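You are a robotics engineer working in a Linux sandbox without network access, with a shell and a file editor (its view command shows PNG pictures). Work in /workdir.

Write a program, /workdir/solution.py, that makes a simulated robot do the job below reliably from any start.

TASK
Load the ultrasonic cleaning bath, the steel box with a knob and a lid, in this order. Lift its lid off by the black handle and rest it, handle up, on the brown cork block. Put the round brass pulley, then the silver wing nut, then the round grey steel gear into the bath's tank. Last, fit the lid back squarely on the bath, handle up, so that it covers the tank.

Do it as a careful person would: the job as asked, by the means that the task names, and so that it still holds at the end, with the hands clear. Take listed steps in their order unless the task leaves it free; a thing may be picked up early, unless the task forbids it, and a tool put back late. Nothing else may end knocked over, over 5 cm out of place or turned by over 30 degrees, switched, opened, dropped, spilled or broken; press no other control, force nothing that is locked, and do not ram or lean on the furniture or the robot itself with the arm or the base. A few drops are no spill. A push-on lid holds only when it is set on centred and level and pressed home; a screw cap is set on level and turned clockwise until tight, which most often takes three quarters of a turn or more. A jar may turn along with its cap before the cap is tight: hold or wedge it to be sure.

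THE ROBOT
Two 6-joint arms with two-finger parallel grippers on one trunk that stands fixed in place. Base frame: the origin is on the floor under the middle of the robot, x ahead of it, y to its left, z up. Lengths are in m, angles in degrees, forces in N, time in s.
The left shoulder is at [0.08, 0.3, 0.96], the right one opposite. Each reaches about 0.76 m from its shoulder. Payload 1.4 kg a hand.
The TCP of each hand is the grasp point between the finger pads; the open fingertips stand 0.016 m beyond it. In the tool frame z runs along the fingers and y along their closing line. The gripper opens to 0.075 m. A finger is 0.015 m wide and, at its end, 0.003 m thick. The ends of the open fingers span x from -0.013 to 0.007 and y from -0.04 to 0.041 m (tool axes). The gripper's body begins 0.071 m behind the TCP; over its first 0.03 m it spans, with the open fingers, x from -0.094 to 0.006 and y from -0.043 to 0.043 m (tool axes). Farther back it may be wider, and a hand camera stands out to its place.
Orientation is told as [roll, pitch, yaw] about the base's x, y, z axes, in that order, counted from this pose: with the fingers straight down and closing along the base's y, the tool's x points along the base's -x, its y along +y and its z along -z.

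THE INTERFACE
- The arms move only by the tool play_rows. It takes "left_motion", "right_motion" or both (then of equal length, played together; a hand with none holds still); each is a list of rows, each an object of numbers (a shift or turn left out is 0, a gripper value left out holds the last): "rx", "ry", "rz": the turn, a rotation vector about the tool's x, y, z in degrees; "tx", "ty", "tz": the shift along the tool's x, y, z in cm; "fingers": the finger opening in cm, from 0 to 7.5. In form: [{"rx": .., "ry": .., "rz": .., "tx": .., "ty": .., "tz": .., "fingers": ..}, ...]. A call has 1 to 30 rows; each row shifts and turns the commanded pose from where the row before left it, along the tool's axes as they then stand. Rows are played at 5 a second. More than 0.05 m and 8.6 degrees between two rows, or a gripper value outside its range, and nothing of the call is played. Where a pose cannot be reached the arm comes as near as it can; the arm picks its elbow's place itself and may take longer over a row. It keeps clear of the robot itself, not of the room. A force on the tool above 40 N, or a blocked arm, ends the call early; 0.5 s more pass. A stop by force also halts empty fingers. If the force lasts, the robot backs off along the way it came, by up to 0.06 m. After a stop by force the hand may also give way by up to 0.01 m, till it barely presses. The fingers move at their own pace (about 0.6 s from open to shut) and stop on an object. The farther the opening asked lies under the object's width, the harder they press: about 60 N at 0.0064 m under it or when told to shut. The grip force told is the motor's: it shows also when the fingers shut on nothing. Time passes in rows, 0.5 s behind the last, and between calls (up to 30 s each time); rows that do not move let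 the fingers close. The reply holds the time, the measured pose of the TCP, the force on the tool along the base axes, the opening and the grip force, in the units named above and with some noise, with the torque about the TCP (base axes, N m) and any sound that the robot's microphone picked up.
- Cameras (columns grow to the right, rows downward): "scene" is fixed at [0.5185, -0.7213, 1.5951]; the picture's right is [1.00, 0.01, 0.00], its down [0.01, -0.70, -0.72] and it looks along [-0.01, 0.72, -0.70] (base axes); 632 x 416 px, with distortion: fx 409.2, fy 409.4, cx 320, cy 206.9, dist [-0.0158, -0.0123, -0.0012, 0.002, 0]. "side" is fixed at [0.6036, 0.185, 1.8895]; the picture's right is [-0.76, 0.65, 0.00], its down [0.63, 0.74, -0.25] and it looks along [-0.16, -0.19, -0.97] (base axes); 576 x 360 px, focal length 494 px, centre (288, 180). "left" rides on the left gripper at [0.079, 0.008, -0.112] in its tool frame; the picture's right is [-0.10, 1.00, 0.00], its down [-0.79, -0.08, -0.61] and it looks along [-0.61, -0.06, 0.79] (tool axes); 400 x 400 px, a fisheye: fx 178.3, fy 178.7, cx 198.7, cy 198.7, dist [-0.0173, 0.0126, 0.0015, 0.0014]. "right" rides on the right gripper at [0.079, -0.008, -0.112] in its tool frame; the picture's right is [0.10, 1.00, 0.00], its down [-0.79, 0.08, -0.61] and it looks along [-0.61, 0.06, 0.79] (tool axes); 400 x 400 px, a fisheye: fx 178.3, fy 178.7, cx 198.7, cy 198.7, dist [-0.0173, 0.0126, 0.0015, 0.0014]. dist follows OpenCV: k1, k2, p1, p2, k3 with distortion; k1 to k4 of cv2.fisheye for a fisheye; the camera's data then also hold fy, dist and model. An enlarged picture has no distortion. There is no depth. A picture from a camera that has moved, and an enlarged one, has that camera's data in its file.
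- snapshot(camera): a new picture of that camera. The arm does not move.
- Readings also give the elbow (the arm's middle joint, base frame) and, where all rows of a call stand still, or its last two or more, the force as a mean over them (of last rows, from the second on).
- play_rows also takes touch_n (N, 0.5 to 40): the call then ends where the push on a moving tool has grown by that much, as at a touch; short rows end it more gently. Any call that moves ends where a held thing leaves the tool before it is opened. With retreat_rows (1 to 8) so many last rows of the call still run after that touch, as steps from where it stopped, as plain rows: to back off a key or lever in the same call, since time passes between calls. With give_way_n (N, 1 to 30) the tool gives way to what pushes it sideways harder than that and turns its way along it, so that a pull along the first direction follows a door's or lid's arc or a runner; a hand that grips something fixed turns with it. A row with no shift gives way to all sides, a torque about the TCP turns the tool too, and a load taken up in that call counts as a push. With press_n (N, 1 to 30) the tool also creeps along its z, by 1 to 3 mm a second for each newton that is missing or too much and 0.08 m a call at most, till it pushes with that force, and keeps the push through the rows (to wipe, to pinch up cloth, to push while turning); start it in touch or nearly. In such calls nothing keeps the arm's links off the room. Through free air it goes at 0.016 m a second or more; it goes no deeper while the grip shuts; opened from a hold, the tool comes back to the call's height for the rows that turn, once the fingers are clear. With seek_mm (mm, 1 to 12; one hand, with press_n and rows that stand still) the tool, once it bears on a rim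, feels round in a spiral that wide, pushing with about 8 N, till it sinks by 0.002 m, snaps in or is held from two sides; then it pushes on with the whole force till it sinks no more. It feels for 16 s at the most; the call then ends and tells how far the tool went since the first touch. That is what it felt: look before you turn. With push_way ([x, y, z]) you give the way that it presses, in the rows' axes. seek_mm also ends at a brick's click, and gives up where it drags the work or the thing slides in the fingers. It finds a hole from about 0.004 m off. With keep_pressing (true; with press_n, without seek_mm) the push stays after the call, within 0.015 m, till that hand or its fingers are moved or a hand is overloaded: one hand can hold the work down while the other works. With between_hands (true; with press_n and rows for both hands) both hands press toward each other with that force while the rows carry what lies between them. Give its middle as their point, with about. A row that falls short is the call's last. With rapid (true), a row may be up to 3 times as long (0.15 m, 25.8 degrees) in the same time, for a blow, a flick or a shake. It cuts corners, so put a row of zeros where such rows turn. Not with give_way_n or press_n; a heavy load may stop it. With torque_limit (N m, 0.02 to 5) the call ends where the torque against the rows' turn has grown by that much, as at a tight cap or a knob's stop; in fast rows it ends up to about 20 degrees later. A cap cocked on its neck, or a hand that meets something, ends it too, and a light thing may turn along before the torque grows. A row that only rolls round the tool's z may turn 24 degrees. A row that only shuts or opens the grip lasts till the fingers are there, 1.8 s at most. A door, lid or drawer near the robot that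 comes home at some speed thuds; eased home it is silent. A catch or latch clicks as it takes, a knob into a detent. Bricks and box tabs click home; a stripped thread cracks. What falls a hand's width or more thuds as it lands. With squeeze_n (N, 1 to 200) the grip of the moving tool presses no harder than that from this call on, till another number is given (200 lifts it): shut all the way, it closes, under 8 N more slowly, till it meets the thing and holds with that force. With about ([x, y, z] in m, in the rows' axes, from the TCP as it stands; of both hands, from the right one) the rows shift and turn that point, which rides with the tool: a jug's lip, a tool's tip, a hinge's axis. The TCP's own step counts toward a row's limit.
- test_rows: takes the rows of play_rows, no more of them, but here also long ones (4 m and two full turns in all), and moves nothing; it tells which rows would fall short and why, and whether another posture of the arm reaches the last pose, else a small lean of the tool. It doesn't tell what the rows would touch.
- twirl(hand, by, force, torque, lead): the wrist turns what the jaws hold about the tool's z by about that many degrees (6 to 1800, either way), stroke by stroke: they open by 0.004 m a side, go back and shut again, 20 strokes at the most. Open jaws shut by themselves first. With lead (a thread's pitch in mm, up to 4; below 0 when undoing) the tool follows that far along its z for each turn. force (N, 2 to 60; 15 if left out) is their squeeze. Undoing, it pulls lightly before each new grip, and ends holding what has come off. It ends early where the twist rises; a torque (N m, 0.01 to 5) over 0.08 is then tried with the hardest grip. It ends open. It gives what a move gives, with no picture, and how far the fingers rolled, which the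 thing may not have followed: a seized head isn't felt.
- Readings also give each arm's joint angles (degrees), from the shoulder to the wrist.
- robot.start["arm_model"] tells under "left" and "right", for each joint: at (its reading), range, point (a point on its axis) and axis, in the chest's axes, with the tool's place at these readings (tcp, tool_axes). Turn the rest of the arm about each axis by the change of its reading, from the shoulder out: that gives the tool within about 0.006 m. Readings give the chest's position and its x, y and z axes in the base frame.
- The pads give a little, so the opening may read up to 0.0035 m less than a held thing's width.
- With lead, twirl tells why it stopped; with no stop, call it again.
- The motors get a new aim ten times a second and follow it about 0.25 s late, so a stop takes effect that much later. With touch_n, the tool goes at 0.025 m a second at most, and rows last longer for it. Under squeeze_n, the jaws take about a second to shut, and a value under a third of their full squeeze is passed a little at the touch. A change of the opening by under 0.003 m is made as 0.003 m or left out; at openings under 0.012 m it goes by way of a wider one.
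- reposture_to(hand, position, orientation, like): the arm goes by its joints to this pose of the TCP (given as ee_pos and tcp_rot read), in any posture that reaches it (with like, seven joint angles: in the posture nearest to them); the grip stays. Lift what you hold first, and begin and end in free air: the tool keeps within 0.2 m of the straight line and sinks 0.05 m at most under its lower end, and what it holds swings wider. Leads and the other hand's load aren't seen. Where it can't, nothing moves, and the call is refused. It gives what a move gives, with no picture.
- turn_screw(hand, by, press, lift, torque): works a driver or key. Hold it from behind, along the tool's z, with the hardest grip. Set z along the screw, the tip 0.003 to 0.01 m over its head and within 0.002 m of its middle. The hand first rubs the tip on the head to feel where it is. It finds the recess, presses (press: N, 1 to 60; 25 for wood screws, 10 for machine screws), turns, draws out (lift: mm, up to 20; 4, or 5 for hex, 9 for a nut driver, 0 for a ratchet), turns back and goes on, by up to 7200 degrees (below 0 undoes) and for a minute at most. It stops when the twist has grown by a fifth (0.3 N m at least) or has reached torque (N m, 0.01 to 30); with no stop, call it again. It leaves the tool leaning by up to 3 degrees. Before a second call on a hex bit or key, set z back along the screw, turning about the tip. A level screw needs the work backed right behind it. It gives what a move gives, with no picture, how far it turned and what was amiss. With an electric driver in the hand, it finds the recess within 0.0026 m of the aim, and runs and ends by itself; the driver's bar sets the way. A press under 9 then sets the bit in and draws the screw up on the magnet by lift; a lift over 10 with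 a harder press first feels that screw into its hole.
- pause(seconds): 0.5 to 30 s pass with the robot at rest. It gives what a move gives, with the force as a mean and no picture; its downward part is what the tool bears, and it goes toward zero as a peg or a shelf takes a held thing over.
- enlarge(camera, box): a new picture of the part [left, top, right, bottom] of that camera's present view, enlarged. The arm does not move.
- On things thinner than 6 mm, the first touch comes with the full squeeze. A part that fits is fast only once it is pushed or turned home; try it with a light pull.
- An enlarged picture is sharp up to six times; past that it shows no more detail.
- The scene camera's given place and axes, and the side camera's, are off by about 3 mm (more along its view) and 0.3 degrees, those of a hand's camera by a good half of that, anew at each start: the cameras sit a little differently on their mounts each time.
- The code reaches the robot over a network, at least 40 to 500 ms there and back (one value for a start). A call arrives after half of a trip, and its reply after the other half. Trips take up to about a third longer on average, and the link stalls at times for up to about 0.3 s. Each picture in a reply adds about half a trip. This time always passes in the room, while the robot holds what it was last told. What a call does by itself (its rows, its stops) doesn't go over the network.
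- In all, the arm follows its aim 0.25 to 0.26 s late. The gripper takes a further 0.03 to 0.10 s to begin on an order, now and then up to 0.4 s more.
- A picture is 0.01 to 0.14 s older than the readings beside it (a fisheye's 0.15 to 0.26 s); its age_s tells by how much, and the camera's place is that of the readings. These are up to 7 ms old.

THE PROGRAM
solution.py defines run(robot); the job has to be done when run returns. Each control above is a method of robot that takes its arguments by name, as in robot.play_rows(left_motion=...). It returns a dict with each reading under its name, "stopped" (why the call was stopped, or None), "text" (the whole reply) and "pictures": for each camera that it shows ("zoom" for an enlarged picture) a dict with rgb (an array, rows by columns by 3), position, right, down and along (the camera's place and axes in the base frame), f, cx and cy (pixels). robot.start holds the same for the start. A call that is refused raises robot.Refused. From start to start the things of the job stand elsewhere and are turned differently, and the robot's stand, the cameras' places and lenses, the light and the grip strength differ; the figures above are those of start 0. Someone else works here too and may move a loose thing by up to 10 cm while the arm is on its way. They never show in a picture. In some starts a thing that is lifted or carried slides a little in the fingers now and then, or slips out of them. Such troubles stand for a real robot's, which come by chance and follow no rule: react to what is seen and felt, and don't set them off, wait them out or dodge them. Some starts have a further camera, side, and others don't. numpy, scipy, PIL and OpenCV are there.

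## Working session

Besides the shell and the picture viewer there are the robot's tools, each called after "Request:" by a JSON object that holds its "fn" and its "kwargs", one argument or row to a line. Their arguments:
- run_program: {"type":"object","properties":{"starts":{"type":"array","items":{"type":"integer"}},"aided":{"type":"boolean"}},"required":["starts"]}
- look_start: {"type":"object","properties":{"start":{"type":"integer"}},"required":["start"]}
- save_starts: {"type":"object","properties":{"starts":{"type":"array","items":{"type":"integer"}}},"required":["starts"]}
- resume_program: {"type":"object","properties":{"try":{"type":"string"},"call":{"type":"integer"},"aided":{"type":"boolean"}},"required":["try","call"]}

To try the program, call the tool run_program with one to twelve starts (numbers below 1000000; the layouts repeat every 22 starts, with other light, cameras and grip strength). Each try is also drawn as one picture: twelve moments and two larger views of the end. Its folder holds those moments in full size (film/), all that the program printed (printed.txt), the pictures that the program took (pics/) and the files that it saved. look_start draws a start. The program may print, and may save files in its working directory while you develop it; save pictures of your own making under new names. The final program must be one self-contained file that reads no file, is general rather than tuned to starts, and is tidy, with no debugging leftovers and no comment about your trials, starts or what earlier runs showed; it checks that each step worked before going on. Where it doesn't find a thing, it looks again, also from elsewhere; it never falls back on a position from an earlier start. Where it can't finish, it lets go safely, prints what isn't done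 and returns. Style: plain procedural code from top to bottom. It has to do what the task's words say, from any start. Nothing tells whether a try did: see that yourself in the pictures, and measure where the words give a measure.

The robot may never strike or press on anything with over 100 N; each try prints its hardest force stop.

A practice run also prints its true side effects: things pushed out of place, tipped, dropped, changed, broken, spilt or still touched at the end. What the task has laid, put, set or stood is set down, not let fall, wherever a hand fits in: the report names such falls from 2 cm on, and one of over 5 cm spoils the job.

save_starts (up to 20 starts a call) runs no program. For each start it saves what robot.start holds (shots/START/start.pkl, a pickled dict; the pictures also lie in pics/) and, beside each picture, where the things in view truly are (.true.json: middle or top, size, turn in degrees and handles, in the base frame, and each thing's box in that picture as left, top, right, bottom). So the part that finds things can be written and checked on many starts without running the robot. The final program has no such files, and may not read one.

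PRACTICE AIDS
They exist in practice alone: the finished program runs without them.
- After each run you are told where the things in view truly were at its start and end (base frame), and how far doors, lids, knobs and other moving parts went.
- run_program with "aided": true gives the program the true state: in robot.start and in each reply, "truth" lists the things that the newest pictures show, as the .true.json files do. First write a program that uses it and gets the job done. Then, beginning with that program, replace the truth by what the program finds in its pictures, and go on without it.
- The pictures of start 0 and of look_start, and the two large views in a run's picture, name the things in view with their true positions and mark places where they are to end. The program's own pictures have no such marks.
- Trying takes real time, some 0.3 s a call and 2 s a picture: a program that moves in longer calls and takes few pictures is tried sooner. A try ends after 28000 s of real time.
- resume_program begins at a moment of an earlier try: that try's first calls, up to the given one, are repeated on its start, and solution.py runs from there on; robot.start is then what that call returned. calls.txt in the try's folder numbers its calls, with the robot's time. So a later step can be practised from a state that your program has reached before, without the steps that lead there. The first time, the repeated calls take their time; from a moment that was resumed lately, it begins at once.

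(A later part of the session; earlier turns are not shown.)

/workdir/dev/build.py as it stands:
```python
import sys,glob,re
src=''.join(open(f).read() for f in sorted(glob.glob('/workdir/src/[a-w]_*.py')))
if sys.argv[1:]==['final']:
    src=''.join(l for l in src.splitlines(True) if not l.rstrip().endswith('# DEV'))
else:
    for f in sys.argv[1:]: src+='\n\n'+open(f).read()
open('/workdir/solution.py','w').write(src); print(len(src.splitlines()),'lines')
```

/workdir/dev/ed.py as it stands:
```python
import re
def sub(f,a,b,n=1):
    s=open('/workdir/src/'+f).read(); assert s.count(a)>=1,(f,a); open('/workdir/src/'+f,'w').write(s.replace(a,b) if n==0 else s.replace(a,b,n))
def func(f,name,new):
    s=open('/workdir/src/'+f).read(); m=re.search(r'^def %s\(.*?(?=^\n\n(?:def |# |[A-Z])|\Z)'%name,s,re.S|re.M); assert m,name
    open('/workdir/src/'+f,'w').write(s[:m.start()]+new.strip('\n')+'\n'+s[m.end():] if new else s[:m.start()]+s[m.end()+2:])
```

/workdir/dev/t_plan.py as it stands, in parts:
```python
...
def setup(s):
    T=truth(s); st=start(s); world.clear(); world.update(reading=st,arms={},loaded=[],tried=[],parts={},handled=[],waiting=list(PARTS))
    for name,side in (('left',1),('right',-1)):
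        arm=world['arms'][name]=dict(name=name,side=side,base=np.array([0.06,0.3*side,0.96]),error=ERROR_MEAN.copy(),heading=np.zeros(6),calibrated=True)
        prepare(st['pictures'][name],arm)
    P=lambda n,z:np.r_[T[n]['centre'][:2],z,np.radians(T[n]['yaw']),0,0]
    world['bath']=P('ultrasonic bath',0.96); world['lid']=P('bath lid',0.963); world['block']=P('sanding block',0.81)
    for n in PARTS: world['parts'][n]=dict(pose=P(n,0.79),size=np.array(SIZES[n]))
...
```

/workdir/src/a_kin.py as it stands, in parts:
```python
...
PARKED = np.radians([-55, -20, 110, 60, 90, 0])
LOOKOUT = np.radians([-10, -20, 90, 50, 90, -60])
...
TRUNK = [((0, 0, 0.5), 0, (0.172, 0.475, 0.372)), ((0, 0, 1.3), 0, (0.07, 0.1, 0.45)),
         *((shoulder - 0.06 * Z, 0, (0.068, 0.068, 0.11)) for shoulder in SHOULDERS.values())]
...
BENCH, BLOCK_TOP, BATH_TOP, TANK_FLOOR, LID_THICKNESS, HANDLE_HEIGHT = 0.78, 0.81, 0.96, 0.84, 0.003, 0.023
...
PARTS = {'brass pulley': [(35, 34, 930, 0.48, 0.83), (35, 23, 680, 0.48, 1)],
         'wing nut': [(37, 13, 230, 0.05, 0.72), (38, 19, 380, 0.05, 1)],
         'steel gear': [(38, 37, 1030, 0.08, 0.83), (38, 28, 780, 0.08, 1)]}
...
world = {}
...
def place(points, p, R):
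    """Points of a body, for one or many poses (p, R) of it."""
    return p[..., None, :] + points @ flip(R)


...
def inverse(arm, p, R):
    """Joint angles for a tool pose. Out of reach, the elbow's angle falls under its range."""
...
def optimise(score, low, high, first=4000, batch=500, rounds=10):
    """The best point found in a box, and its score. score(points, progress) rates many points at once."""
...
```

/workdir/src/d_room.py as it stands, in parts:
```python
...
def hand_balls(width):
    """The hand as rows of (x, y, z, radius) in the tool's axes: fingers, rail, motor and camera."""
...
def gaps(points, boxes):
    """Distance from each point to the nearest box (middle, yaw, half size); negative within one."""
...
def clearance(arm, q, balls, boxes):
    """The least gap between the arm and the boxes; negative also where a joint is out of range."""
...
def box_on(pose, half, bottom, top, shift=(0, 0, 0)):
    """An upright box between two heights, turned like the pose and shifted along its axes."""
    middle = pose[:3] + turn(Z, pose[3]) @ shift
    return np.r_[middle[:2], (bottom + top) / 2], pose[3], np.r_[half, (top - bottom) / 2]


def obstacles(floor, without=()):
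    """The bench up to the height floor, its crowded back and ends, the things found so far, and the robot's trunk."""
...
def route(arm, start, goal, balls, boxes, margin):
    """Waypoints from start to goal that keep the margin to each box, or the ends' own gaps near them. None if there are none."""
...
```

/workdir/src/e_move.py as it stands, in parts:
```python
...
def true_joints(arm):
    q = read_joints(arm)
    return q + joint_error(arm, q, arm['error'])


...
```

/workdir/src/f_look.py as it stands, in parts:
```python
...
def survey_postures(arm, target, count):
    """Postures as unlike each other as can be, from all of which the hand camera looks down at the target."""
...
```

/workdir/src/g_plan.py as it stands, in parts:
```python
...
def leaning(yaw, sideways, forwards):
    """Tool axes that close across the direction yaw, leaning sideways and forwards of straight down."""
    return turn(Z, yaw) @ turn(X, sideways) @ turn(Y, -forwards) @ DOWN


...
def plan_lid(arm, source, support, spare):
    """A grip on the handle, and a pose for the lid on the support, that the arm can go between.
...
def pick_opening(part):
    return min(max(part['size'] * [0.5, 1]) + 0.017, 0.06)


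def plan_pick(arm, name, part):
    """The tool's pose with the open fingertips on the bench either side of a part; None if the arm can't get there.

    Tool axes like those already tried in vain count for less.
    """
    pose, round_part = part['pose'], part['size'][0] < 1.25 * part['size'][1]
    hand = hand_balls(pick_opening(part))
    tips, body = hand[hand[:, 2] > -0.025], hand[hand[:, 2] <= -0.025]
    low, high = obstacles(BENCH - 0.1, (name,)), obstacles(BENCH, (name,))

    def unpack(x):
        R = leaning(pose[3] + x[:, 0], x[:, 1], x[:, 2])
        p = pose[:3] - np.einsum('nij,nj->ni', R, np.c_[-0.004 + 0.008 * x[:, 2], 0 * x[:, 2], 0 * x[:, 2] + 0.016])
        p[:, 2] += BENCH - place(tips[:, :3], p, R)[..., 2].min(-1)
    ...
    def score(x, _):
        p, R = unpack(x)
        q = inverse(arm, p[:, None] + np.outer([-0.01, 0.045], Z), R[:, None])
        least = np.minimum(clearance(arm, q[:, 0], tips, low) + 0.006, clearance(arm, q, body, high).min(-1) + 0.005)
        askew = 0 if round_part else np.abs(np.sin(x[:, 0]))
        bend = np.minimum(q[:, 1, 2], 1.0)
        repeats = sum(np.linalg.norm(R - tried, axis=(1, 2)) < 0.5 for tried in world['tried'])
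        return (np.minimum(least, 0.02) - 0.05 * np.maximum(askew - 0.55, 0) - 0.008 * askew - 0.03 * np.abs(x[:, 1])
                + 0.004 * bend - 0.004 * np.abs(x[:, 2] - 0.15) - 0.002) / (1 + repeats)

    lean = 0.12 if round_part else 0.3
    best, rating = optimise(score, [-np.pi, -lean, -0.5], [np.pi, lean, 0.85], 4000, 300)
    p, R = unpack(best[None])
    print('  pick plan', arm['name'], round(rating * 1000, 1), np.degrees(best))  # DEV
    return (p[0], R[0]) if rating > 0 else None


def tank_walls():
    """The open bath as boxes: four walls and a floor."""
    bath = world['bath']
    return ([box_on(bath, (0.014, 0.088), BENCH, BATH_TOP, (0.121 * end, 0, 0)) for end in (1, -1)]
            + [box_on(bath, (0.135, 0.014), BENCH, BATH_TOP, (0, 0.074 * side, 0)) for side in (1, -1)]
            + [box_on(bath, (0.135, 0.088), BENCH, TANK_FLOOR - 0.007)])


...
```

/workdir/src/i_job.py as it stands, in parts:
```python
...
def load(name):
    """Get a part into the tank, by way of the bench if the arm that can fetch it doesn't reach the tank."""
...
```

```bash
cd /workdir && cat > dev/t_trunk.py <<'E'
__name__='x'; exec(open('/workdir/dev/t_plan.py').read())
import builtins,io
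LOG=[]
def print(*a): LOG.append(a)
P_=builtins.print
for s in map(int,sys.argv[1:]):
    setup(s); L,R=world['arms']['left'],world['arms']['right']; out=[]
    ok=[route(a,true_joints(a),PARKED,hand_balls(0.075),obstacles(BENCH+0.025),0.055) is not None for a in (L,R)]
    sv=len(survey_postures(L,world['lid'][:3],8)),len(survey_postures(R,world['lid'][:3],8))
    pl=plan_lid(L,world['lid'],world['block']+[0,0,0.003,0,0,0],(0.04,0.015)); out.append(LOG[-1][2])
    plan_lid(L,pl[1],world['lid'],(0,0)); out.append(LOG[-1][2]); world['lid']=pl[1]
    for n in PARTS:
        r=[]
        for a in (R,L): plan_pick(a,n,world['parts'][n]); r.append(LOG[-1][2])
        out.append(r)
    P_(s,world['bath'][:2]*1000,ok,sv,[np.array(o).tolist() for o in out],'park',np.round(clearance(R,np.array([PARKED,LOOKOUT]),hand_balls(0.075),TRUNK)*1000),flush=True)
E
(python3 dev/t_trunk.py 0 1 2 3 4 5 6 7 8 9 10 > /tmp/a.txt 2>&1 & python3 dev/t_trunk.py 11 12 13 14 15 16 17 18 19 20 21 > /tmp/b.txt 2>&1; wait); cat /tmp/a.txt /tmp/b.txt
```

```text
0 [602.  10.] [True, True] (8, 8) [6.2, 9.1, [20.6, -364.9], [20.2, -29.0], [20.9, -446.7]] park [68. 93.]
1 [552.  10.] [True, True] (8, 8) [12.4, 12.6, [20.8, -377.1], [17.4, -303.7], [20.8, -427.9]] park [68. 93.]
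2 [535. -33.] [True, True] (8, 8) [8.5, 9.9, [20.4, -474.4], [22.0, -370.8], [20.3, -1.8]] park [68. 93.]
3 [552. -40.] [True, True] (8, 8) [10.7, 11.3, [21.7, -435.0], [22.0, -218.8], [22.0, -360.7]] park [68. 93.]
4 [552. -40.] [True, True] (8, 8) [11.9, 12.1, [20.8, -415.7], [18.8, -269.2], [21.6, -373.1]] park [68. 93.]
5 [512.  80.] [True, True] (8, 8) [18.6, 18.7, [20.5, -497.0], [22.0, 19.6], [22.0, -218.4]] park [68. 93.]
6 [602. 210.] [True, True] (8, 8) [9.5, 9.7, [20.2, -190.2], [9.5, 10.6], [11.2, 7.5]] park [68. 93.]
7 [402. 210.] [True, True] (8, 8) [14.5, 14.6, [22.0, 14.2], [4.6, 4.6], [22.0, 20.6]] park [68. 93.]
8 [402. 210.] [True, True] (8, 8) [13.2, 14.3, [21.4, 21.2], [20.7, 20.4], [19.9, 16.8]] park [68. 93.]
9 [607. -80.] [True, True] (8, 8) [6.8, 6.9, [21.5, -442.4], [21.2, -467.4], [22.0, -333.7]] park [68. 93.]
10 [ 530. -143.] [True, True] (8, 8) [8.4, 8.7, [20.9, -655.4], [19.9, -207.5], [22.0, -404.0]] park [68. 93.]
11 [502. 210.] [True, True] (8, 8) [10.1, 12.6, [22.0, 20.4], [10.0, 6.7], [16.8, 16.4]] park [68. 93.]
12 [552.  10.] [True, True] (8, 8) [10.4, 12.6, [21.3, -304.4], [22.0, -209.4], [22.0, -347.0]] park [68. 93.]
13 [602.  10.] [True, True] (8, 8) [9.1, 9.1, [18.5, -496.7], [20.6, -3.1], [22.0, -264.3]] park [68. 93.]
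14 [602.  10.] [True, True] (8, 8) [9.5, 9.7, [19.2, -419.1], [22.0, -23.3], [21.4, -343.7]] park [68. 93.]
15 [552. -40.] [True, True] (8, 8) [11.4, 11.6, [20.4, -544.1], [20.2, 11.1], [22.0, -295.9]] park [68. 93.]
16 [552. -90.] [True, True] (8, 8) [10.3, 10.4, [20.2, -732.4], [16.8, -234.9], [21.8, -519.1]] park [68. 93.]
17 [602.  10.] [True, True] (8, 8) [9.6, 9.8, [18.9, -384.8], [21.8, -315.8], [18.2, -529.8]] park [68. 93.]
18 [552. -40.] [True, True] (8, 8) [11.9, 12.0, [22.0, -330.7], [12.9, 12.5], [22.0, -229.7]] park [68. 93.]
19 [583. -17.] [True, True] (8, 8) [10.9, 11.0, [20.8, -399.4], [20.0, -19.6], [21.0, -493.1]] park [68. 93.]
20 [552. -90.] [True, True] (8, 8) [10.1, 10.2, [21.2, -540.2], [20.8, -390.4], [22.0, -270.9]] park [68. 93.]
21 [552. -40.] [True, True] (8, 8) [8.7, 11.3, [20.8, -491.0], [22.0, -321.5], [22.0, -128.7]] park [68. 93.]
```

```bash
cd /workdir && cat > dev/t_trunk2.py <<'E'
__name__='x'; exec(open('/workdir/dev/t_plan.py').read())
import builtins
LOG=[]
def print(*a): LOG.append(a)
P_=builtins.print
rng=np.random.default_rng(0)
for k in range(12):
    setup(7); L,R=world['arms']['left'],world['arms']['right']; world['lid']=world['block']+[0,0,0.003,0,0,0]
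    d=np.r_[rng.normal(size=2)*0.006,0,0,0,0]; world['bath']+=d; part=world['parts']['wing nut']; part['pose']+=d+np.r_[rng.normal(size=2)*0.002,0,rng.normal()*0.1,0,0]
    out=[]
    for a in (R,L):
        pl=plan_pick(a,'wing nut',part); out.append((float(LOG[-1][2]),LOG[-1][3].round().tolist()))
        if pl:
            p,Rm=pl; q=inverse(a,p+np.outer([0,0.045],Z),Rm); h=hand_balls(pick_opening(part))
            out.append((np.round(clearance(a,q,h,TRUNK).min()*1000).item(),np.round(clearance(a,q,h,obstacles(0.6)[5:8]).min()*1000).item()))
    P_(d[:2]*1000,out)
E
python3 dev/t_trunk2.py
```

```text
[ 0.8 -0.8] [(5.0, [147.0, 4.0, -16.0]), (73.0, 5.0), (5.0, [147.0, 5.0, -16.0]), (63.0, 5.0)]
[2.2 7.8] [(7.2, [147.0, 6.0, -14.0]), (72.0, 8.0), (7.2, [147.0, 6.0, -14.0]), (67.0, 8.0)]
[-3.7  0.2] [(7.4, [147.0, 3.0, -15.0]), (66.0, 7.0), (7.3, [147.0, 3.0, -15.0]), (66.0, 7.0)]
[-4.4 -3.3] [(2.4, [147.0, 4.0, -21.0]), (70.0, 3.0), (1.9, [147.0, 5.0, -20.0]), (4.0, 3.0)]
[-0.8  8.2] [(2.8, [147.0, 4.0, -21.0]), (69.0, 3.0), (2.8, [147.0, 4.0, -21.0]), (6.0, 3.0)]
[ 0.6 -4.5] [(5.3, [147.0, 4.0, -19.0]), (72.0, 5.0), (5.3, [147.0, 4.0, -19.0]), (14.0, 5.0)]
[-6.1 -1.3] [(3.4, [147.0, 3.0, -19.0]), (72.0, 3.0), (3.4, [147.0, 4.0, -19.0]), (28.0, 3.0)]
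[ 2.1 -3.9] [(1.1, [147.0, 4.0, -23.0]), (69.0, 1.0), (-0.4, [147.0, 8.0, -19.0])]
[-7.6  9.1] [(2.6, [147.0, 4.0, -18.0]), (71.0, 3.0), (2.5, [147.0, 4.0, -18.0]), (50.0, 3.0)]
[-1.9  8.7] [(-0.9, [147.0, 5.0, -21.0]), (-1.2, [147.0, 5.0, -21.0])]
[ 2.1 -7.2] [(5.2, [147.0, 4.0, -14.0]), (74.0, 5.0), (5.2, [147.0, 4.0, -15.0]), (66.0, 5.0)]
[2.4 2.6] [(7.4, [147.0, 5.0, -15.0]), (73.0, 8.0), (7.4, [147.0, 5.0, -15.0]), (66.0, 8.0)]
```

```bash
cd /workdir && grep -h "pick plan" runs/01[0-9]_start7/dev.txt runs/0*_start51/dev.txt 2>/dev/null | head -30; cat > /tmp/g.py <<'E'
__name__='x'; exec(open('/workdir/dev/t_plan.py').read())
for s in range(22):
    setup(s); b=world['bath']
    print(s,b[:2]*1000,[((world['parts'][n]['pose'][:2]-b[:2])*1000).round().tolist()+[round(float(gaps(world['parts'][n]['pose'][None,:3],[box_on(b,(0.135,0.088),0.7,1)])[0])*1000)] for n in PARTS])
E
python3 /tmp/g.py; grep -h "MOVED" runs/*/dev.txt | awk '{print}' | cut -c1-140 | sort -u | head -40
```

```text
[78 200]   pick plan right 22.0 [-109.6   -0.     8.6]
[78 200]   pick plan left 10.6 [179.6   6.9  42.7]
[81 207]   pick plan right 22.0 [-74.7   0.    8.6]
[128 322]   pick plan right 0.5 [146.8   0.  -21.7]
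[128 322]   pick plan left -0.5 [146.9   2.8 -19.7]
[132 332]   pick plan right -3.7 [-165.5   15.    48.7]
[132 332]   pick plan right -3.7 [-165.6   15.    48.7]
[132 332]   pick plan left -3.7 [-165.5   15.    48.7]
[135 337]   pick plan right 0.8 [146.6   3.4 -22.2]
[175 426]   pick plan right 22.0 [30.2 -0.   8.6]
[175 426]   pick plan left 20.5 [-124.4   -0.    29.4]
[178 432]   pick plan right 22.0 [-180.    -0.     8.6]
[55 118]   pick plan left 10.0 [-133.1   -6.9   42.9]
[55 118]   pick plan right 22.0 [-120.5    0.     8.6]
[80 178]   pick plan left 10.1 [-133.5   -6.9   42.9]
[80 178]   pick plan right 22.0 [-134.6    0.     8.6]
[83 183]   pick plan right 22.0 [-161.1    0.     8.6]
[127 270]   pick plan left 8.7 [147.3   6.7 -11.4]
[127 270]   pick plan right 8.6 [149.2   6.2 -12.5]
[131 282]   pick plan left 8.7 [147.9   6.5 -11.8]
[131 282]   pick plan right 8.7 [148.1   6.4 -11.9]
[136 295]   pick plan right 3.4 [146.6   3.6 -18.6]
[172 370]   pick plan left 20.5 [-114.1    0.    29.8]
[172 370]   pick plan right 22.0 [-82.5  -0.    8.6]
[175 373]   pick plan left 20.5 [-117.4   -0.    29.7]
[175 373]   pick plan right 22.0 [-20.6   0.    8.6]
[178 378]   pick plan right 22.0 [41.6  0.   8.6]
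0 [602.  10.] [[28.0, -274.0, 139], [-69.0, -207.0, 72], [4.0, -353.0, 218]]
1 [552.  10.] [[-1.0, -352.0, 217], [-12.0, -301.0, 166], [65.0, -331.0, 196]]
2 [535. -33.] [[105.0, -298.0, 155], [-36.0, -342.0, 206], [-64.0, -185.0, 60]]
3 [552. -40.] [[0.0, -338.0, 203], [-59.0, -240.0, 105], [-68.0, -338.0, 203]]
4 [552. -40.] [[68.0, -270.0, 135], [-49.0, -271.0, 136], [11.0, -290.0, 155]]
5 [512.  80.] [[122.0, -431.0, 336], [-42.0, -248.0, 162], [15.0, -327.0, 238]]
6 [602. 210.] [[24.0, -325.0, 190], [-128.0, -71.0, 40], [29.0, -191.0, 56]]
7 [402. 210.] [[81.0, -411.0, 276], [-83.0, -160.0, 25], [77.0, -292.0, 157]]
8 [402. 210.] [[85.0, -217.0, 82], [-131.0, -193.0, 72], [-19.0, -187.0, 52]]
9 [607. -80.] [[-42.0, -293.0, 160], [-101.0, -342.0, 213], [-105.0, -269.0, 141]]
10 [ 530. -143.] [[48.0, -341.0, 206], [-109.0, -177.0, 47], [-23.0, -247.0, 112]]
11 [502. 210.] [[-14.0, -310.0, 175], [-122.0, -109.0, 34], [-49.0, -182.0, 47]]
12 [552.  10.] [[31.0, -274.0, 139], [-111.0, -318.0, 184], [-18.0, -345.0, 210]]
13 [602.  10.] [[98.0, -296.0, 161], [-126.0, -257.0, 128], [-66.0, -285.0, 150]]
14 [602.  10.] [[88.0, -250.0, 115], [-124.0, -263.0, 133], [-26.0, -309.0, 174]]
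15 [552. -40.] [[88.0, -335.0, 200], [-128.0, -159.0, 47], [-93.0, -312.0, 177]]
16 [552. -90.] [[69.0, -404.0, 269], [-47.0, -195.0, 60], [-22.0, -352.0, 217]]
17 [602.  10.] [[91.0, -219.0, 84], [-54.0, -319.0, 184], [94.0, -323.0, 188]]
18 [552. -40.] [[-47.0, -305.0, 170], [-130.0, -107.0, 42], [-36.0, -225.0, 90]]
19 [583. -17.] [[-7.0, -320.0, 184], [-104.0, -191.0, 57], [-9.0, -380.0, 244]]
20 [552. -90.] [[21.0, -335.0, 200], [-28.0, -284.0, 149], [-128.0, -266.0, 137]]
21 [552. -40.] [[60.0, -326.0, 191], [-111.0, -343.0, 209], [-125.0, -245.0, 116]]
[100 263] MOVED brass pulley [0.578, -0.484, 0.79] [0.577, -0.486, 0.791] 177.0 178.0
[101 237] MOVED brass pulley [0.7, -0.286, 0.79] [0.701, -0.288, 0.791] 17.0 20.0
[103 248] MOVED brass pulley [0.69, -0.24, 0.79] [0.69, -0.238, 0.791] 154.0 153.0
[107 233] MOVED brass pulley [0.626, -0.115, 0.79] [0.625, -0.113, 0.791] -138.0 -137.0
[109 235] MOVED brass pulley [0.626, -0.115, 0.79] [0.625, -0.113, 0.791] -138.0 -137.0
[124 258] MOVED wing nut [0.38, 0.101, 0.79] [0.382, 0.099, 0.79] -33.0 -18.0
[126 289] MOVED wing nut [0.38, 0.101, 0.79] [0.382, 0.098, 0.79] -33.0 0.0
[126 298] MOVED wing nut [0.38, 0.101, 0.79] [0.385, 0.108, 0.79] -33.0 -33.0
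[138 313] MOVED wing nut [0.54, -0.291, 0.79] [0.475, -0.25, 0.79] -143.0 -124.0
[138 337] MOVED wing nut [0.421, -0.32, 0.79] [0.422, -0.326, 0.79] 129.0 130.0
[138 352] MOVED wing nut [0.421, -0.32, 0.79] [0.427, -0.32, 0.79] 129.0 127.0
[139 344] MOVED wing nut [0.422, -0.326, 0.79] [0.429, -0.391, 0.79] 130.0 145.0
[139 359] MOVED wing nut [0.427, -0.32, 0.79] [0.504, -0.316, 0.79] 127.0 125.0
[142 304] MOVED wing nut [0.47, -0.168, 0.79] [0.472, -0.166, 0.79] 141.0 141.0
[142 306] MOVED brass pulley [0.497, 0.002, 0.79] [0.496, 0.0, 0.791] -82.0 -82.0
[142 335] MOVED wing nut [0.271, 0.017, 0.79] [0.267, 0.019, 0.79] -103.0 -103.0
[143 310] MOVED brass pulley [0.511, -0.003, 0.79] [0.51, -0.005, 0.79] -80.0 -80.0
[143 331] MOVED wing nut [0.385, 0.108, 0.79] [0.388, 0.111, 0.791] -33.0 -35.0
[144 324] MOVED wing nut [0.441, -0.383, 0.79] [0.459, -0.436, 0.79] 179.0 -166.0
[144 332] MOVED wing nut [0.388, 0.111, 0.791] [0.39, 0.113, 0.79] -35.0 -35.0
[144 349] MOVED wing nut [0.441, -0.308, 0.79] [0.441, -0.306, 0.79] -9.0 -9.0
[145 314] MOVED wing nut [0.493, -0.28, 0.79] [0.493, -0.278, 0.79] -11.0 -11.0
[145 340] MOVED wing nut [0.493, -0.28, 0.79] [0.493, -0.278, 0.79] -11.0 -11.0
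[146 310] MOVED wing nut [0.319, 0.05, 0.79] [0.317, 0.051, 0.79] 159.0 126.0
[146 311] MOVED wing nut [0.424, -0.199, 0.79] [0.432, -0.279, 0.79] -96.0 -108.0
[147 345] MOVED wing nut [0.506, -0.422, 0.79] [0.508, -0.425, 0.79] 34.0 35.0
[148 311] MOVED wing nut [0.503, -0.311, 0.79] [0.503, -0.313, 0.79] -87.0 -102.0
[150 311] MOVED wing nut [0.47, -0.168, 0.79] [0.473, -0.164, 0.79] 141.0 141.0
[151 311] MOVED wing nut [0.548, -0.309, 0.79] [0.55, -0.308, 0.79] -52.0 -51.0
[152 343] MOVED wing nut [0.533, -0.197, 0.79] [0.536, -0.198, 0.79] -122.0 -120.0
[153 343] MOVED wing nut [0.422, -0.147, 0.79] [0.422, -0.145, 0.79] -158.0 -178.0
[153 367] MOVED wing nut [0.429, -0.391, 0.79] [0.43, -0.389, 0.79] 145.0 145.0
[154 389] MOVED wing nut [0.504, -0.316, 0.79] [0.509, -0.315, 0.792] 125.0 129.0
[156 341] MOVED wing nut [0.422, -0.147, 0.79] [0.422, -0.144, 0.79] -158.0 -162.0
[157 344] MOVED wing nut [0.476, -0.247, 0.79] [0.472, -0.248, 0.791] -72.0 -73.0
[161 338] MOVED wing nut [0.432, -0.279, 0.79] [0.43, -0.278, 0.79] -108.0 -108.0
[161 366] MOVED ultrasonic bath [0.607, -0.08, 0.87] [0.649, -0.059, 0.871] -94.0 -72.0
[161 370] MOVED wing nut [0.271, 0.017, 0.79] [0.274, 0.015, 0.79] -103.0 -95.0
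[161 377] MOVED wing nut [0.478, -0.253, 0.79] [0.48, -0.255, 0.79] 50.0 50.0
[165 387] MOVED steel gear [0.502, -0.351, 0.795] [0.507, -0.345, 0.789] -32.0 -28.0
```

```bash
cd /workdir && cat > dev/t_wall.py <<'E'
__name__='x'; exec(open('/workdir/dev/t_plan.py').read())
import builtins
LOG=[]
def print(*a): LOG.append(a)
P_=builtins.print
name=sys.argv[1]; rng=np.random.default_rng(0); lo,hi=map(float,sys.argv[2:4]); out=[]
for k in range(int(sys.argv[4])):
    s=[7,11,6,18,10,0,16,5][k%8]; setup(s); L,R=world['arms']['left'],world['arms']['right']; world['lid']=world['block']+[0,0,0.003,0,0,0]
    part=world['parts'][name]; world['parts']={name:part}; b=world['bath']
    while True:
        xy=b[:2]+rng.uniform([-0.135,-0.25],[0.06,-0.07]); g=gaps(np.r_[xy,0.8][None],[box_on(b,(0.135,0.088),0.7,1)])[0]
        if lo<g<hi: break
    part['pose'][:2]=xy; part['pose'][3]=rng.uniform(0,np.pi); r=[]
    for a in (R,L): plan_pick(a,name,part); r.append((float(LOG[-1][2]),LOG[-1][3].round().tolist()))
    out.append((g,max(r)[0],r[0][0]))
    if max(r)[0]<3 and len(sys.argv)>5: P_(s,((xy-b[:2])*1000).round(),round(g*1000),'yaw',round(np.degrees(part['pose'][3])),r)
out=np.array(out)
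for a in np.arange(lo,hi-1e-6,0.005):
    m=(out[:,0]>a)&(out[:,0]<=a+0.005)
    if m.any(): P_(name,round(a*1000),m.sum(),'none %.2f'%(out[m,1]<=0).mean(),'under 4mm %.2f'%(out[m,1]<4).mean(),'median',np.median(out[m,1]))
E
(python3 dev/t_wall.py "wing nut" 0.02 0.06 200 > /tmp/a.txt 2>&1 & python3 dev/t_wall.py "steel gear" 0.025 0.06 160 > /tmp/b.txt 2>&1; wait); cat /tmp/a.txt /tmp/b.txt
```

```text
wing nut 20 24 none 0.54 under 4mm 0.88 median -0.30000000000000004
wing nut 25 24 none 0.21 under 4mm 0.46 median 4.449999999999999
wing nut 30 30 none 0.03 under 4mm 0.13 median 7.050000000000001
wing nut 35 31 none 0.00 under 4mm 0.03 median 10.7
wing nut 40 26 none 0.12 under 4mm 0.12 median 12.75
wing nut 45 23 none 0.00 under 4mm 0.04 median 16.3
wing nut 50 22 none 0.00 under 4mm 0.00 median 17.2
wing nut 55 20 none 0.00 under 4mm 0.00 median 16.15
steel gear 25 20 none 0.05 under 4mm 0.10 median 6.1
steel gear 30 27 none 0.04 under 4mm 0.11 median 10.8
steel gear 35 35 none 0.03 under 4mm 0.03 median 13.3
steel gear 40 26 none 0.00 under 4mm 0.00 median 17.05
steel gear 45 18 none 0.06 under 4mm 0.06 median 19.35
steel gear 50 17 none 0.00 under 4mm 0.06 median 20.0
steel gear 55 17 none 0.00 under 4mm 0.00 median 20.1
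```

```bash
cd /workdir && (python3 dev/t_wall.py "wing nut" 0.024 0.05 130 v > /tmp/a.txt 2>&1 & python3 dev/t_wall.py "steel gear" 0.025 0.06 160 v > /tmp/b.txt 2>&1; wait); cat /tmp/a.txt /tmp/b.txt | grep yaw
```

```text
5 [  23. -130.] 40 yaw 173 [(-4.1, [-159.0, 12.0, 46.0]), (-6.7, [-159.0, 7.0, 48.0])]
7 [-134. -111.] 46 yaw 176 [(0.1, [-32.0, -0.0, 4.0]), (-12.7, [147.0, 17.0, 7.0])]
0 [  23. -162.] 27 yaw 178 [(2.0, [-165.0, 17.0, 40.0]), (-217.1, [167.0, -17.0, 49.0])]
16 [  21. -163.] 28 yaw 146 [(-3.8, [-147.0, 17.0, 15.0]), (-268.8, [-173.0, -17.0, 49.0])]
5 [ -17. -132.] 45 yaw 164 [(-0.2, [147.0, 7.0, -21.0]), (-2.0, [-153.0, 8.0, 46.0])]
0 [  55. -159.] 24 yaw 136 [(-19.1, [-146.0, 17.0, 28.0]), (-256.7, [167.0, 17.0, 49.0])]
16 [  43. -164.] 29 yaw 155 [(0.4, [-147.0, 17.0, 27.0]), (-295.4, [180.0, -17.0, 49.0])]
5 [  47. -127.] 36 yaw 148 [(-2.8, [-33.0, -14.0, 45.0]), (-19.0, [-147.0, 1.0, 38.0])]
6 [ -40. -164.] 29 yaw 46 [(2.4, [-26.0, 17.0, 43.0]), (1.6, [-32.0, 16.0, 43.0])]
6 [  32. -166.] 31 yaw 149 [(-5.7, [-138.0, 17.0, 43.0]), (-8.9, [-147.0, 16.0, 47.0])]
10 [  19. -166.] 31 yaw 132 [(-1.1, [-158.0, 17.0, -3.0]), (-317.1, [-162.0, -17.0, 49.0])]
0 [  11. -165.] 30 yaw 59 [(1.2, [-33.0, 17.0, 44.0]), (-224.8, [-127.0, 17.0, 49.0])]
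0 [  12. -161.] 26 yaw 152 [(-5.4, [-147.0, 17.0, 27.0]), (-201.7, [-171.0, -17.0, 49.0])]
0 [-114.  -96.] 26 yaw 64 [(-1.9, [0.0, -13.0, 47.0]), (-4.5, [147.0, 11.0, -29.0])]
16 [ -24. -159.] 24 yaw 113 [(2.1, [-23.0, -0.0, 45.0]), (-212.9, [177.0, 17.0, 49.0])]
5 [-120. -111.] 30 yaw 22 [(1.2, [0.0, 13.0, 46.0]), (2.6, [-169.0, -3.0, -29.0])]
0 [  26. -161.] 26 yaw 78 [(-1.0, [2.0, -4.0, 47.0]), (-225.8, [-147.0, 17.0, 49.0])]
6 [  36. -159.] 24 yaw 68 [(-10.1, [-33.0, 12.0, 48.0]), (-27.7, [-58.0, 10.0, 48.0])]
0 [  33. -166.] 31 yaw 61 [(0.9, [-33.0, 17.0, 44.0]), (-252.1, [-128.0, 17.0, 49.0])]
7 [-115.  -71.] 27 yaw 118 [(-4.0, [6.0, -15.0, -7.0]), (-5.9, [154.0, 17.0, -1.0])]
0 [  23. -162.] 27 yaw 178 [(0.9, [-93.0, -7.0, 46.0]), (-225.0, [143.0, 0.0, 49.0])]
7 [-122. -100.] 34 yaw 69 [(0.7, [74.0, -4.0, -3.0]), (1.3, [164.0, -0.0, -29.0])]
6 [  32. -166.] 31 yaw 149 [(-9.2, [-102.0, 7.0, 49.0]), (-12.3, [-142.0, 7.0, 49.0])]
6 [  55. -184.] 49 yaw 15 [(-1.7, [4.0, 7.0, 47.0]), (-7.6, [-8.0, 1.0, 49.0])]
0 [  26. -161.] 26 yaw 78 [(-0.5, [5.0, -7.0, 47.0]), (-228.6, [-117.0, 0.0, 49.0])]
7 [-121.  -98.] 33 yaw 75 [(0.3, [68.0, -5.0, -3.0]), (0.9, [156.0, -0.0, -29.0])]
6 [  20. -171.] 36 yaw 7 [(-2.4, [65.0, -7.0, 48.0]), (-7.4, [-0.0, 7.0, 49.0])]
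```

```bash
cd /workdir && cat > dev/t_wall2.py <<'E'
__name__='x'; exec(open('/workdir/dev/t_plan.py').read())
import builtins,inspect
LOG=[]
def print(*a): LOG.append(a)
P_=builtins.print
t=open('/workdir/src/g_plan.py').read(); t=t[t.index('def plan_pick'):t.index('def tank_walls')]
exec(t.replace('def plan_pick','def plan_tip').replace("part['size'][0] < 1.25 * part['size'][1]","False").replace('askew - 0.55','askew - 0.2').replace('else 0.3','else 0.15'))
exec(t.replace('def plan_pick','def plan_lean').replace('else 0.3','else 0.45'))
exec(t.replace('def plan_pick','def plan_askew').replace('askew - 0.55','askew - 0.7'))
name='wing nut'; rng=np.random.default_rng(int(sys.argv[1])); lo,hi=0.022,0.037; out=[]
for k in range(70):
    s=[7,11,6,18,10,0,16,8][k%8]; setup(s); L,R=world['arms']['left'],world['arms']['right']; world['lid']=world['block']+[0,0,0.003,0,0,0]
    part=world['parts'][name]; world['parts']={name:part}; b=world['bath']
    while k:
        xy=b[:2]+rng.uniform([-0.135,-0.25],[0.0,-0.07]); g=gaps(np.r_[xy,0.8][None],[box_on(b,(0.135,0.088),0.7,1)])[0]
        if lo<g<hi: part['pose'][:2]=xy; part['pose'][3]=rng.uniform(0,np.pi); break
    r=[]
    for f,pt in ((plan_pick,part),(plan_lean,part),(plan_askew,part),(plan_tip,dict(part,pose=part['pose']+[0,0,0,np.pi/2,0,0],size=part['size'][::-1]))):
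        v=[]
        for a in (R,L): f(a,name,pt); v.append(float(LOG[-1][2]))
        r.append(max(v))
    if not k: P_('layout 7',r)
    out.append(r)
np.save(f'/tmp/w{sys.argv[1]}.npy',out)
E
(python3 dev/t_wall2.py 0 & python3 dev/t_wall2.py 1; wait); python3 - <<'E'
import numpy as np
o=np.vstack([np.load(f'/tmp/w{i}.npy') for i in (0,1)])
for n,v in (('now',o[:,0]),('lean',o[:,1]),('askew',o[:,2]),('tip',o[:,3]),('now+tip',o[:,[0,3]].max(1))): print(n,[(t,round((v<=t).mean(),2)) for t in (-4,0,4,8)])
E
```

```text
layout 7 [4.6, 4.6, 5.9, 8.3]
layout 7 [4.6, 4.6, 5.9, 8.3]
now [(-4, np.float64(0.01)), (0, np.float64(0.09)), (4, np.float64(0.44)), (8, np.float64(0.69))]
lean [(-4, np.float64(0.01)), (0, np.float64(0.09)), (4, np.float64(0.39)), (8, np.float64(0.68))]
askew [(-4, np.float64(0.01)), (0, np.float64(0.09)), (4, np.float64(0.4)), (8, np.float64(0.67))]
tip [(-4, np.float64(0.29)), (0, np.float64(0.43)), (4, np.float64(0.56)), (8, np.float64(0.76))]
now+tip [(-4, np.float64(0.0)), (0, np.float64(0.06)), (4, np.float64(0.31)), (8, np.float64(0.56))]
```

```bash
cd /workdir && python3 - <<'E'
exec(open('dev/ed.py').read())
func('g_plan.py','plan_pick','''def plan_pick(arm, name, part):
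    """The tool's pose with the open fingertips on the bench either side of a part; None if the arm can't get there.

    Tool axes like those already tried in vain count for less.
    """
    pose, round_part = part['pose'], part['size'][0] < 1.25 * part['size'][1]
    hand = hand_balls(pick_opening(part))
    tips, body = hand[hand[:, 2] > -0.025], hand[hand[:, 2] <= -0.025]
    low, high = obstacles(BENCH - 0.1, (name,)), obstacles(BENCH, (name,))

    def unpack(x):
        R = leaning(pose[3] + x[:, 0], x[:, 1], x[:, 2])
        p = pose[:3] - np.einsum('nij,nj->ni', R, np.c_[-0.004 + 0.008 * x[:, 2], 0 * x[:, 2], 0 * x[:, 2] + 0.016])
        p[:, 2] += BENCH - place(tips[:, :3], p, R)[..., 2].min(-1)
        q = inverse(arm, p[:, None] + np.outer([-0.01, 0.045], Z), R[:, None])
        return p, R, q, np.minimum(clearance(arm, q[:, 0], tips, low) + 0.001, clearance(arm, q, body, high).min(-1))

    def score(x, _):
        p, R, q, room = unpack(x)
        askew = 0 if round_part else np.abs(np.sin(x[:, 0]))
        repeats = sum(np.linalg.norm(R - tried, axis=(1, 2)) < 0.5 for tried in world['tried'])
        return (np.minimum(room, 0.015) + 2 * np.minimum(room - 0.004, 0) - 0.15 * np.maximum(askew - 0.55, 0) - 0.008 * askew
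                - 0.03 * np.abs(x[:, 1]) - 0.004 * np.abs(x[:, 2] - 0.15) + 0.004 * np.minimum(q[:, 1, 2], 1) - 0.006 * repeats)

    lean = 0.12 if round_part else 0.3
    best = optimise(score, [-np.pi, -lean, -0.5], [np.pi, lean, 0.85], 4000, 300)[0]
    p, R, _, room = unpack(best[None])
    print('  pick plan', arm['name'], round(room[0] * 1000, 1), np.degrees(best))  # DEV
    return (p[0], R[0]) if room[0] > 0 else None
''')
E
cat > dev/t_wall2.py <<'E'
__name__='x'; exec(open('/workdir/dev/t_plan.py').read())
import builtins,inspect
LOG=[]
def print(*a): LOG.append(a)
P_=builtins.print
name='wing nut'; rng=np.random.default_rng(int(sys.argv[1])); lo,hi=0.022,0.037; out=[]
for k in range(100):
    s=7 if sys.argv[1]=='1' and k<40 else [7,11,6,18,10,0,16,8][k%8]; setup(s); L,R=world['arms']['left'],world['arms']['right']; world['lid']=world['block']+[0,0,0.003,0,0,0]
    part=world['parts'][name]; world['parts']={name:part}; b=world['bath']
    if sys.argv[1]=='1' and k<40:
        d=np.r_[rng.normal(size=2)*0.006,0,0,0,0]; world['bath']+=d; part['pose']+=d+np.r_[rng.normal(size=2)*0.003,0,rng.normal()*0.1,0,0]
    else:
      while True:
        xy=b[:2]+rng.uniform([-0.135,-0.25],[0.0,-0.07]); g=gaps(np.r_[xy,0.8][None],[box_on(b,(0.135,0.088),0.7,1)])[0]
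        if lo<g<hi: part['pose'][:2]=xy; part['pose'][3]=rng.uniform(0,np.pi); break
    v=[]
    for a in (R,L): plan_pick(a,name,part); v.append([float(LOG[-1][2]),*LOG[-1][3]])
    out.append(v[0] if v[0][0]>0 else max(v))
np.save(f'/tmp/w{sys.argv[1]}.npy',out)
E
(python3 dev/t_wall2.py 0 & python3 dev/t_wall2.py 1; wait); python3 - <<'E'
import numpy as np
np.set_printoptions(precision=1,suppress=True,linewidth=200)
a,b=[np.load(f'/tmp/w{i}.npy') for i in (0,1)]
for n,o in (('layout 7',b[:40]),('near wall',np.vstack([a,b[40:]]))):
    print(n,'none',(o[:,0]<=0).mean(),'room',np.percentile(o[:,0],[0,5,10,25,50]),'askew',np.percentile(np.degrees(np.arcsin(np.abs(np.sin(np.radians(o[:,1]))))),[50,90,97,100]),'side',np.percentile(np.abs(o[:,2]),[50,75,90]))
print(b[:40][np.argsort(b[:40,0])][:12])
E
```

```text
layout 7 none 0.05 room [-2.1  1.4  2.6  4.3  6.5] askew [33.2 33.4 33.4 33.4] side [4.4 5.1 6. ]
near wall none 0.00625 room [-2.   2.   3.   4.   6.6] askew [12.2 33.  33.3 51.8] side [12.9 16.6 17.2]
[[ -2.1 146.6   7.3 -28.6]
 [  0.  146.7   5.3 -26.1]
 [  1.5 146.6   4.  -23.6]
 [  2.5 146.8   4.6 -21.6]
 [  2.6 146.7   3.4 -23.3]
 [  3.2 146.6   3.8 -21.5]
 [  3.5 146.8   3.6 -20.9]
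 [  3.5 146.6   3.8 -19.7]
 [  3.6 170.8  17.1 -25.9]
 [  4.  146.9   3.9 -19.8]
 [  4.4 147.1   4.4 -19.2]
 [  4.5 146.6   3.7 -20.5]]
```

```bash
cd /workdir && python3 - <<'E'
exec(open('dev/ed.py').read())
sub('g_plan.py',"""        return (np.minimum(room, 0.015) + 2 * np.minimum(room - 0.004, 0) - 0.15 * np.maximum(askew - 0.55, 0) - 0.008 * askew
                - 0.03""","""        return (np.minimum(room, 0.015) + 2 * np.minimum(room - 0.004, 0) - np.interp(askew, [0, 0.55, 0.7, 1], [0, 0.0044, 0.013, 0.1])
                - 0.03""")
E
(python3 dev/t_wall2.py 0 & python3 dev/t_wall2.py 1; wait); python3 - <<'E'
import numpy as np
np.set_printoptions(precision=1,suppress=True,linewidth=200)
a,b=[np.load(f'/tmp/w{i}.npy') for i in (0,1)]
for n,o in (('layout 7',b[:40]),('near wall',np.vstack([a,b[40:]]))):
    print(n,'none',(o[:,0]<=0).mean(),'room',np.percentile(o[:,0],[0,5,10,25,50]),'askew',np.percentile(np.degrees(np.arcsin(np.abs(np.sin(np.radians(o[:,1]))))),[50,75,90,97,100]),'side',np.percentile(np.abs(o[:,2]),[50,75,90]))
print(b[:40][np.argsort(b[:40,0])][:6])
E
awk 'length>135 && !/# DEV/' src/*.py; python3 dev/build.py dev/devtail.py
```

```text
layout 7 none 0.025 room [-0.3  2.2  2.6  4.3  6.5] askew [33.3 33.4 33.6 42.4 44.4] side [4.3 5.  5.9]
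near wall none 0.00625 room [-2.   2.4  3.   4.   6.7] askew [12.8 27.3 33.1 33.4 40.3] side [13.1 16.7 17.2]
[[ -0.3 135.6   4.4 -22.6]
 [  1.6 146.3   4.  -23.3]
 [  2.2 135.9   4.6 -19.5]
 [  2.6 146.6   3.9 -21.9]
 [  2.6 146.6   3.1 -23.4]
 [  3.3 146.3   3.7 -21.5]]
        return (np.minimum(room, 0.015) + 2 * np.minimum(room - 0.004, 0) - np.interp(askew, [0, 0.55, 0.7, 1], [0, 0.0044, 0.013, 0.1])
1469 lines
```

```bash
cd /workdir && python3 - <<'E'
exec(open('dev/ed.py').read())
sub('g_plan.py',"""        return (np.minimum(room, 0.015) + 2 * np.minimum(room - 0.004, 0) - np.interp(askew, [0, 0.55, 0.7, 1], [0, 0.0044, 0.013, 0.1])
                - 0.03 * np.abs(x[:, 1]) - 0.004 * np.abs(x[:, 2] - 0.15) + 0.004 * np.minimum(q[:, 1, 2], 1) - 0.006 * repeats)
""","""        awkward = np.interp(askew, [0, 0.55, 0.7, 1], [0, 0.0044, 0.013, 0.1]) + np.abs(x[:, 1:] - [0, 0.15]) @ [0.03, 0.004]
        return (np.minimum(room, 0.015) + 2 * np.minimum(room - 0.004, 0) + 0.004 * np.minimum(q[:, 1, 2], 1)
                - awkward - 0.006 * repeats)
""")
E
python3 dev/build.py dev/devtail.py; cat dev/sum.sh dev/log.sh
```

```text
1470 lines
#!/bin/bash
for r in runs/$1*; do echo -n "${r#runs/}: "; sed 's/array//g; s/  */ /g; s/\[ /[/g' $r/dev.txt | awk '
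/no side/{printf "noside "} /calib/{printf "cal(%s,%s) ",$5,$6} / lid plan/{lp++} /near lid/{nl++} /crossed/{pk++} / near \[/{nr++} /shared/{printf "SHARED "} /STOP/{printf "STOP@%s ",$1}
/TRUE bottom/{printf "b%s ",$NF} /TRUE in/{printf "in(%s) ",$NF} / close /{cl++} /seat/{printf "seat(%s,%s) ",$4,$5} /MOVED/{mv++} /Done|Not done/{printf "%s %s %s ",$1,$2,$3}
END{printf "| lidplans %d nearlid %d close %d near %d picks %d moved %d\n",lp,nl,cl,nr,pk,mv}' | tr -d '[]'; done
#!/bin/bash
# usage: log.sh run from to
sed 's/array//g; s/  */ /g; s/\[ /[/g' runs/$1*/dev.txt | grep -v '^S \|TRUE tank\| note \|TEXT' | awk -F'[[ ]' -v a=${2:-0} -v b=${3:-9999} '$2>=a && $2<=b' | cut -c1-${4:-190}
```

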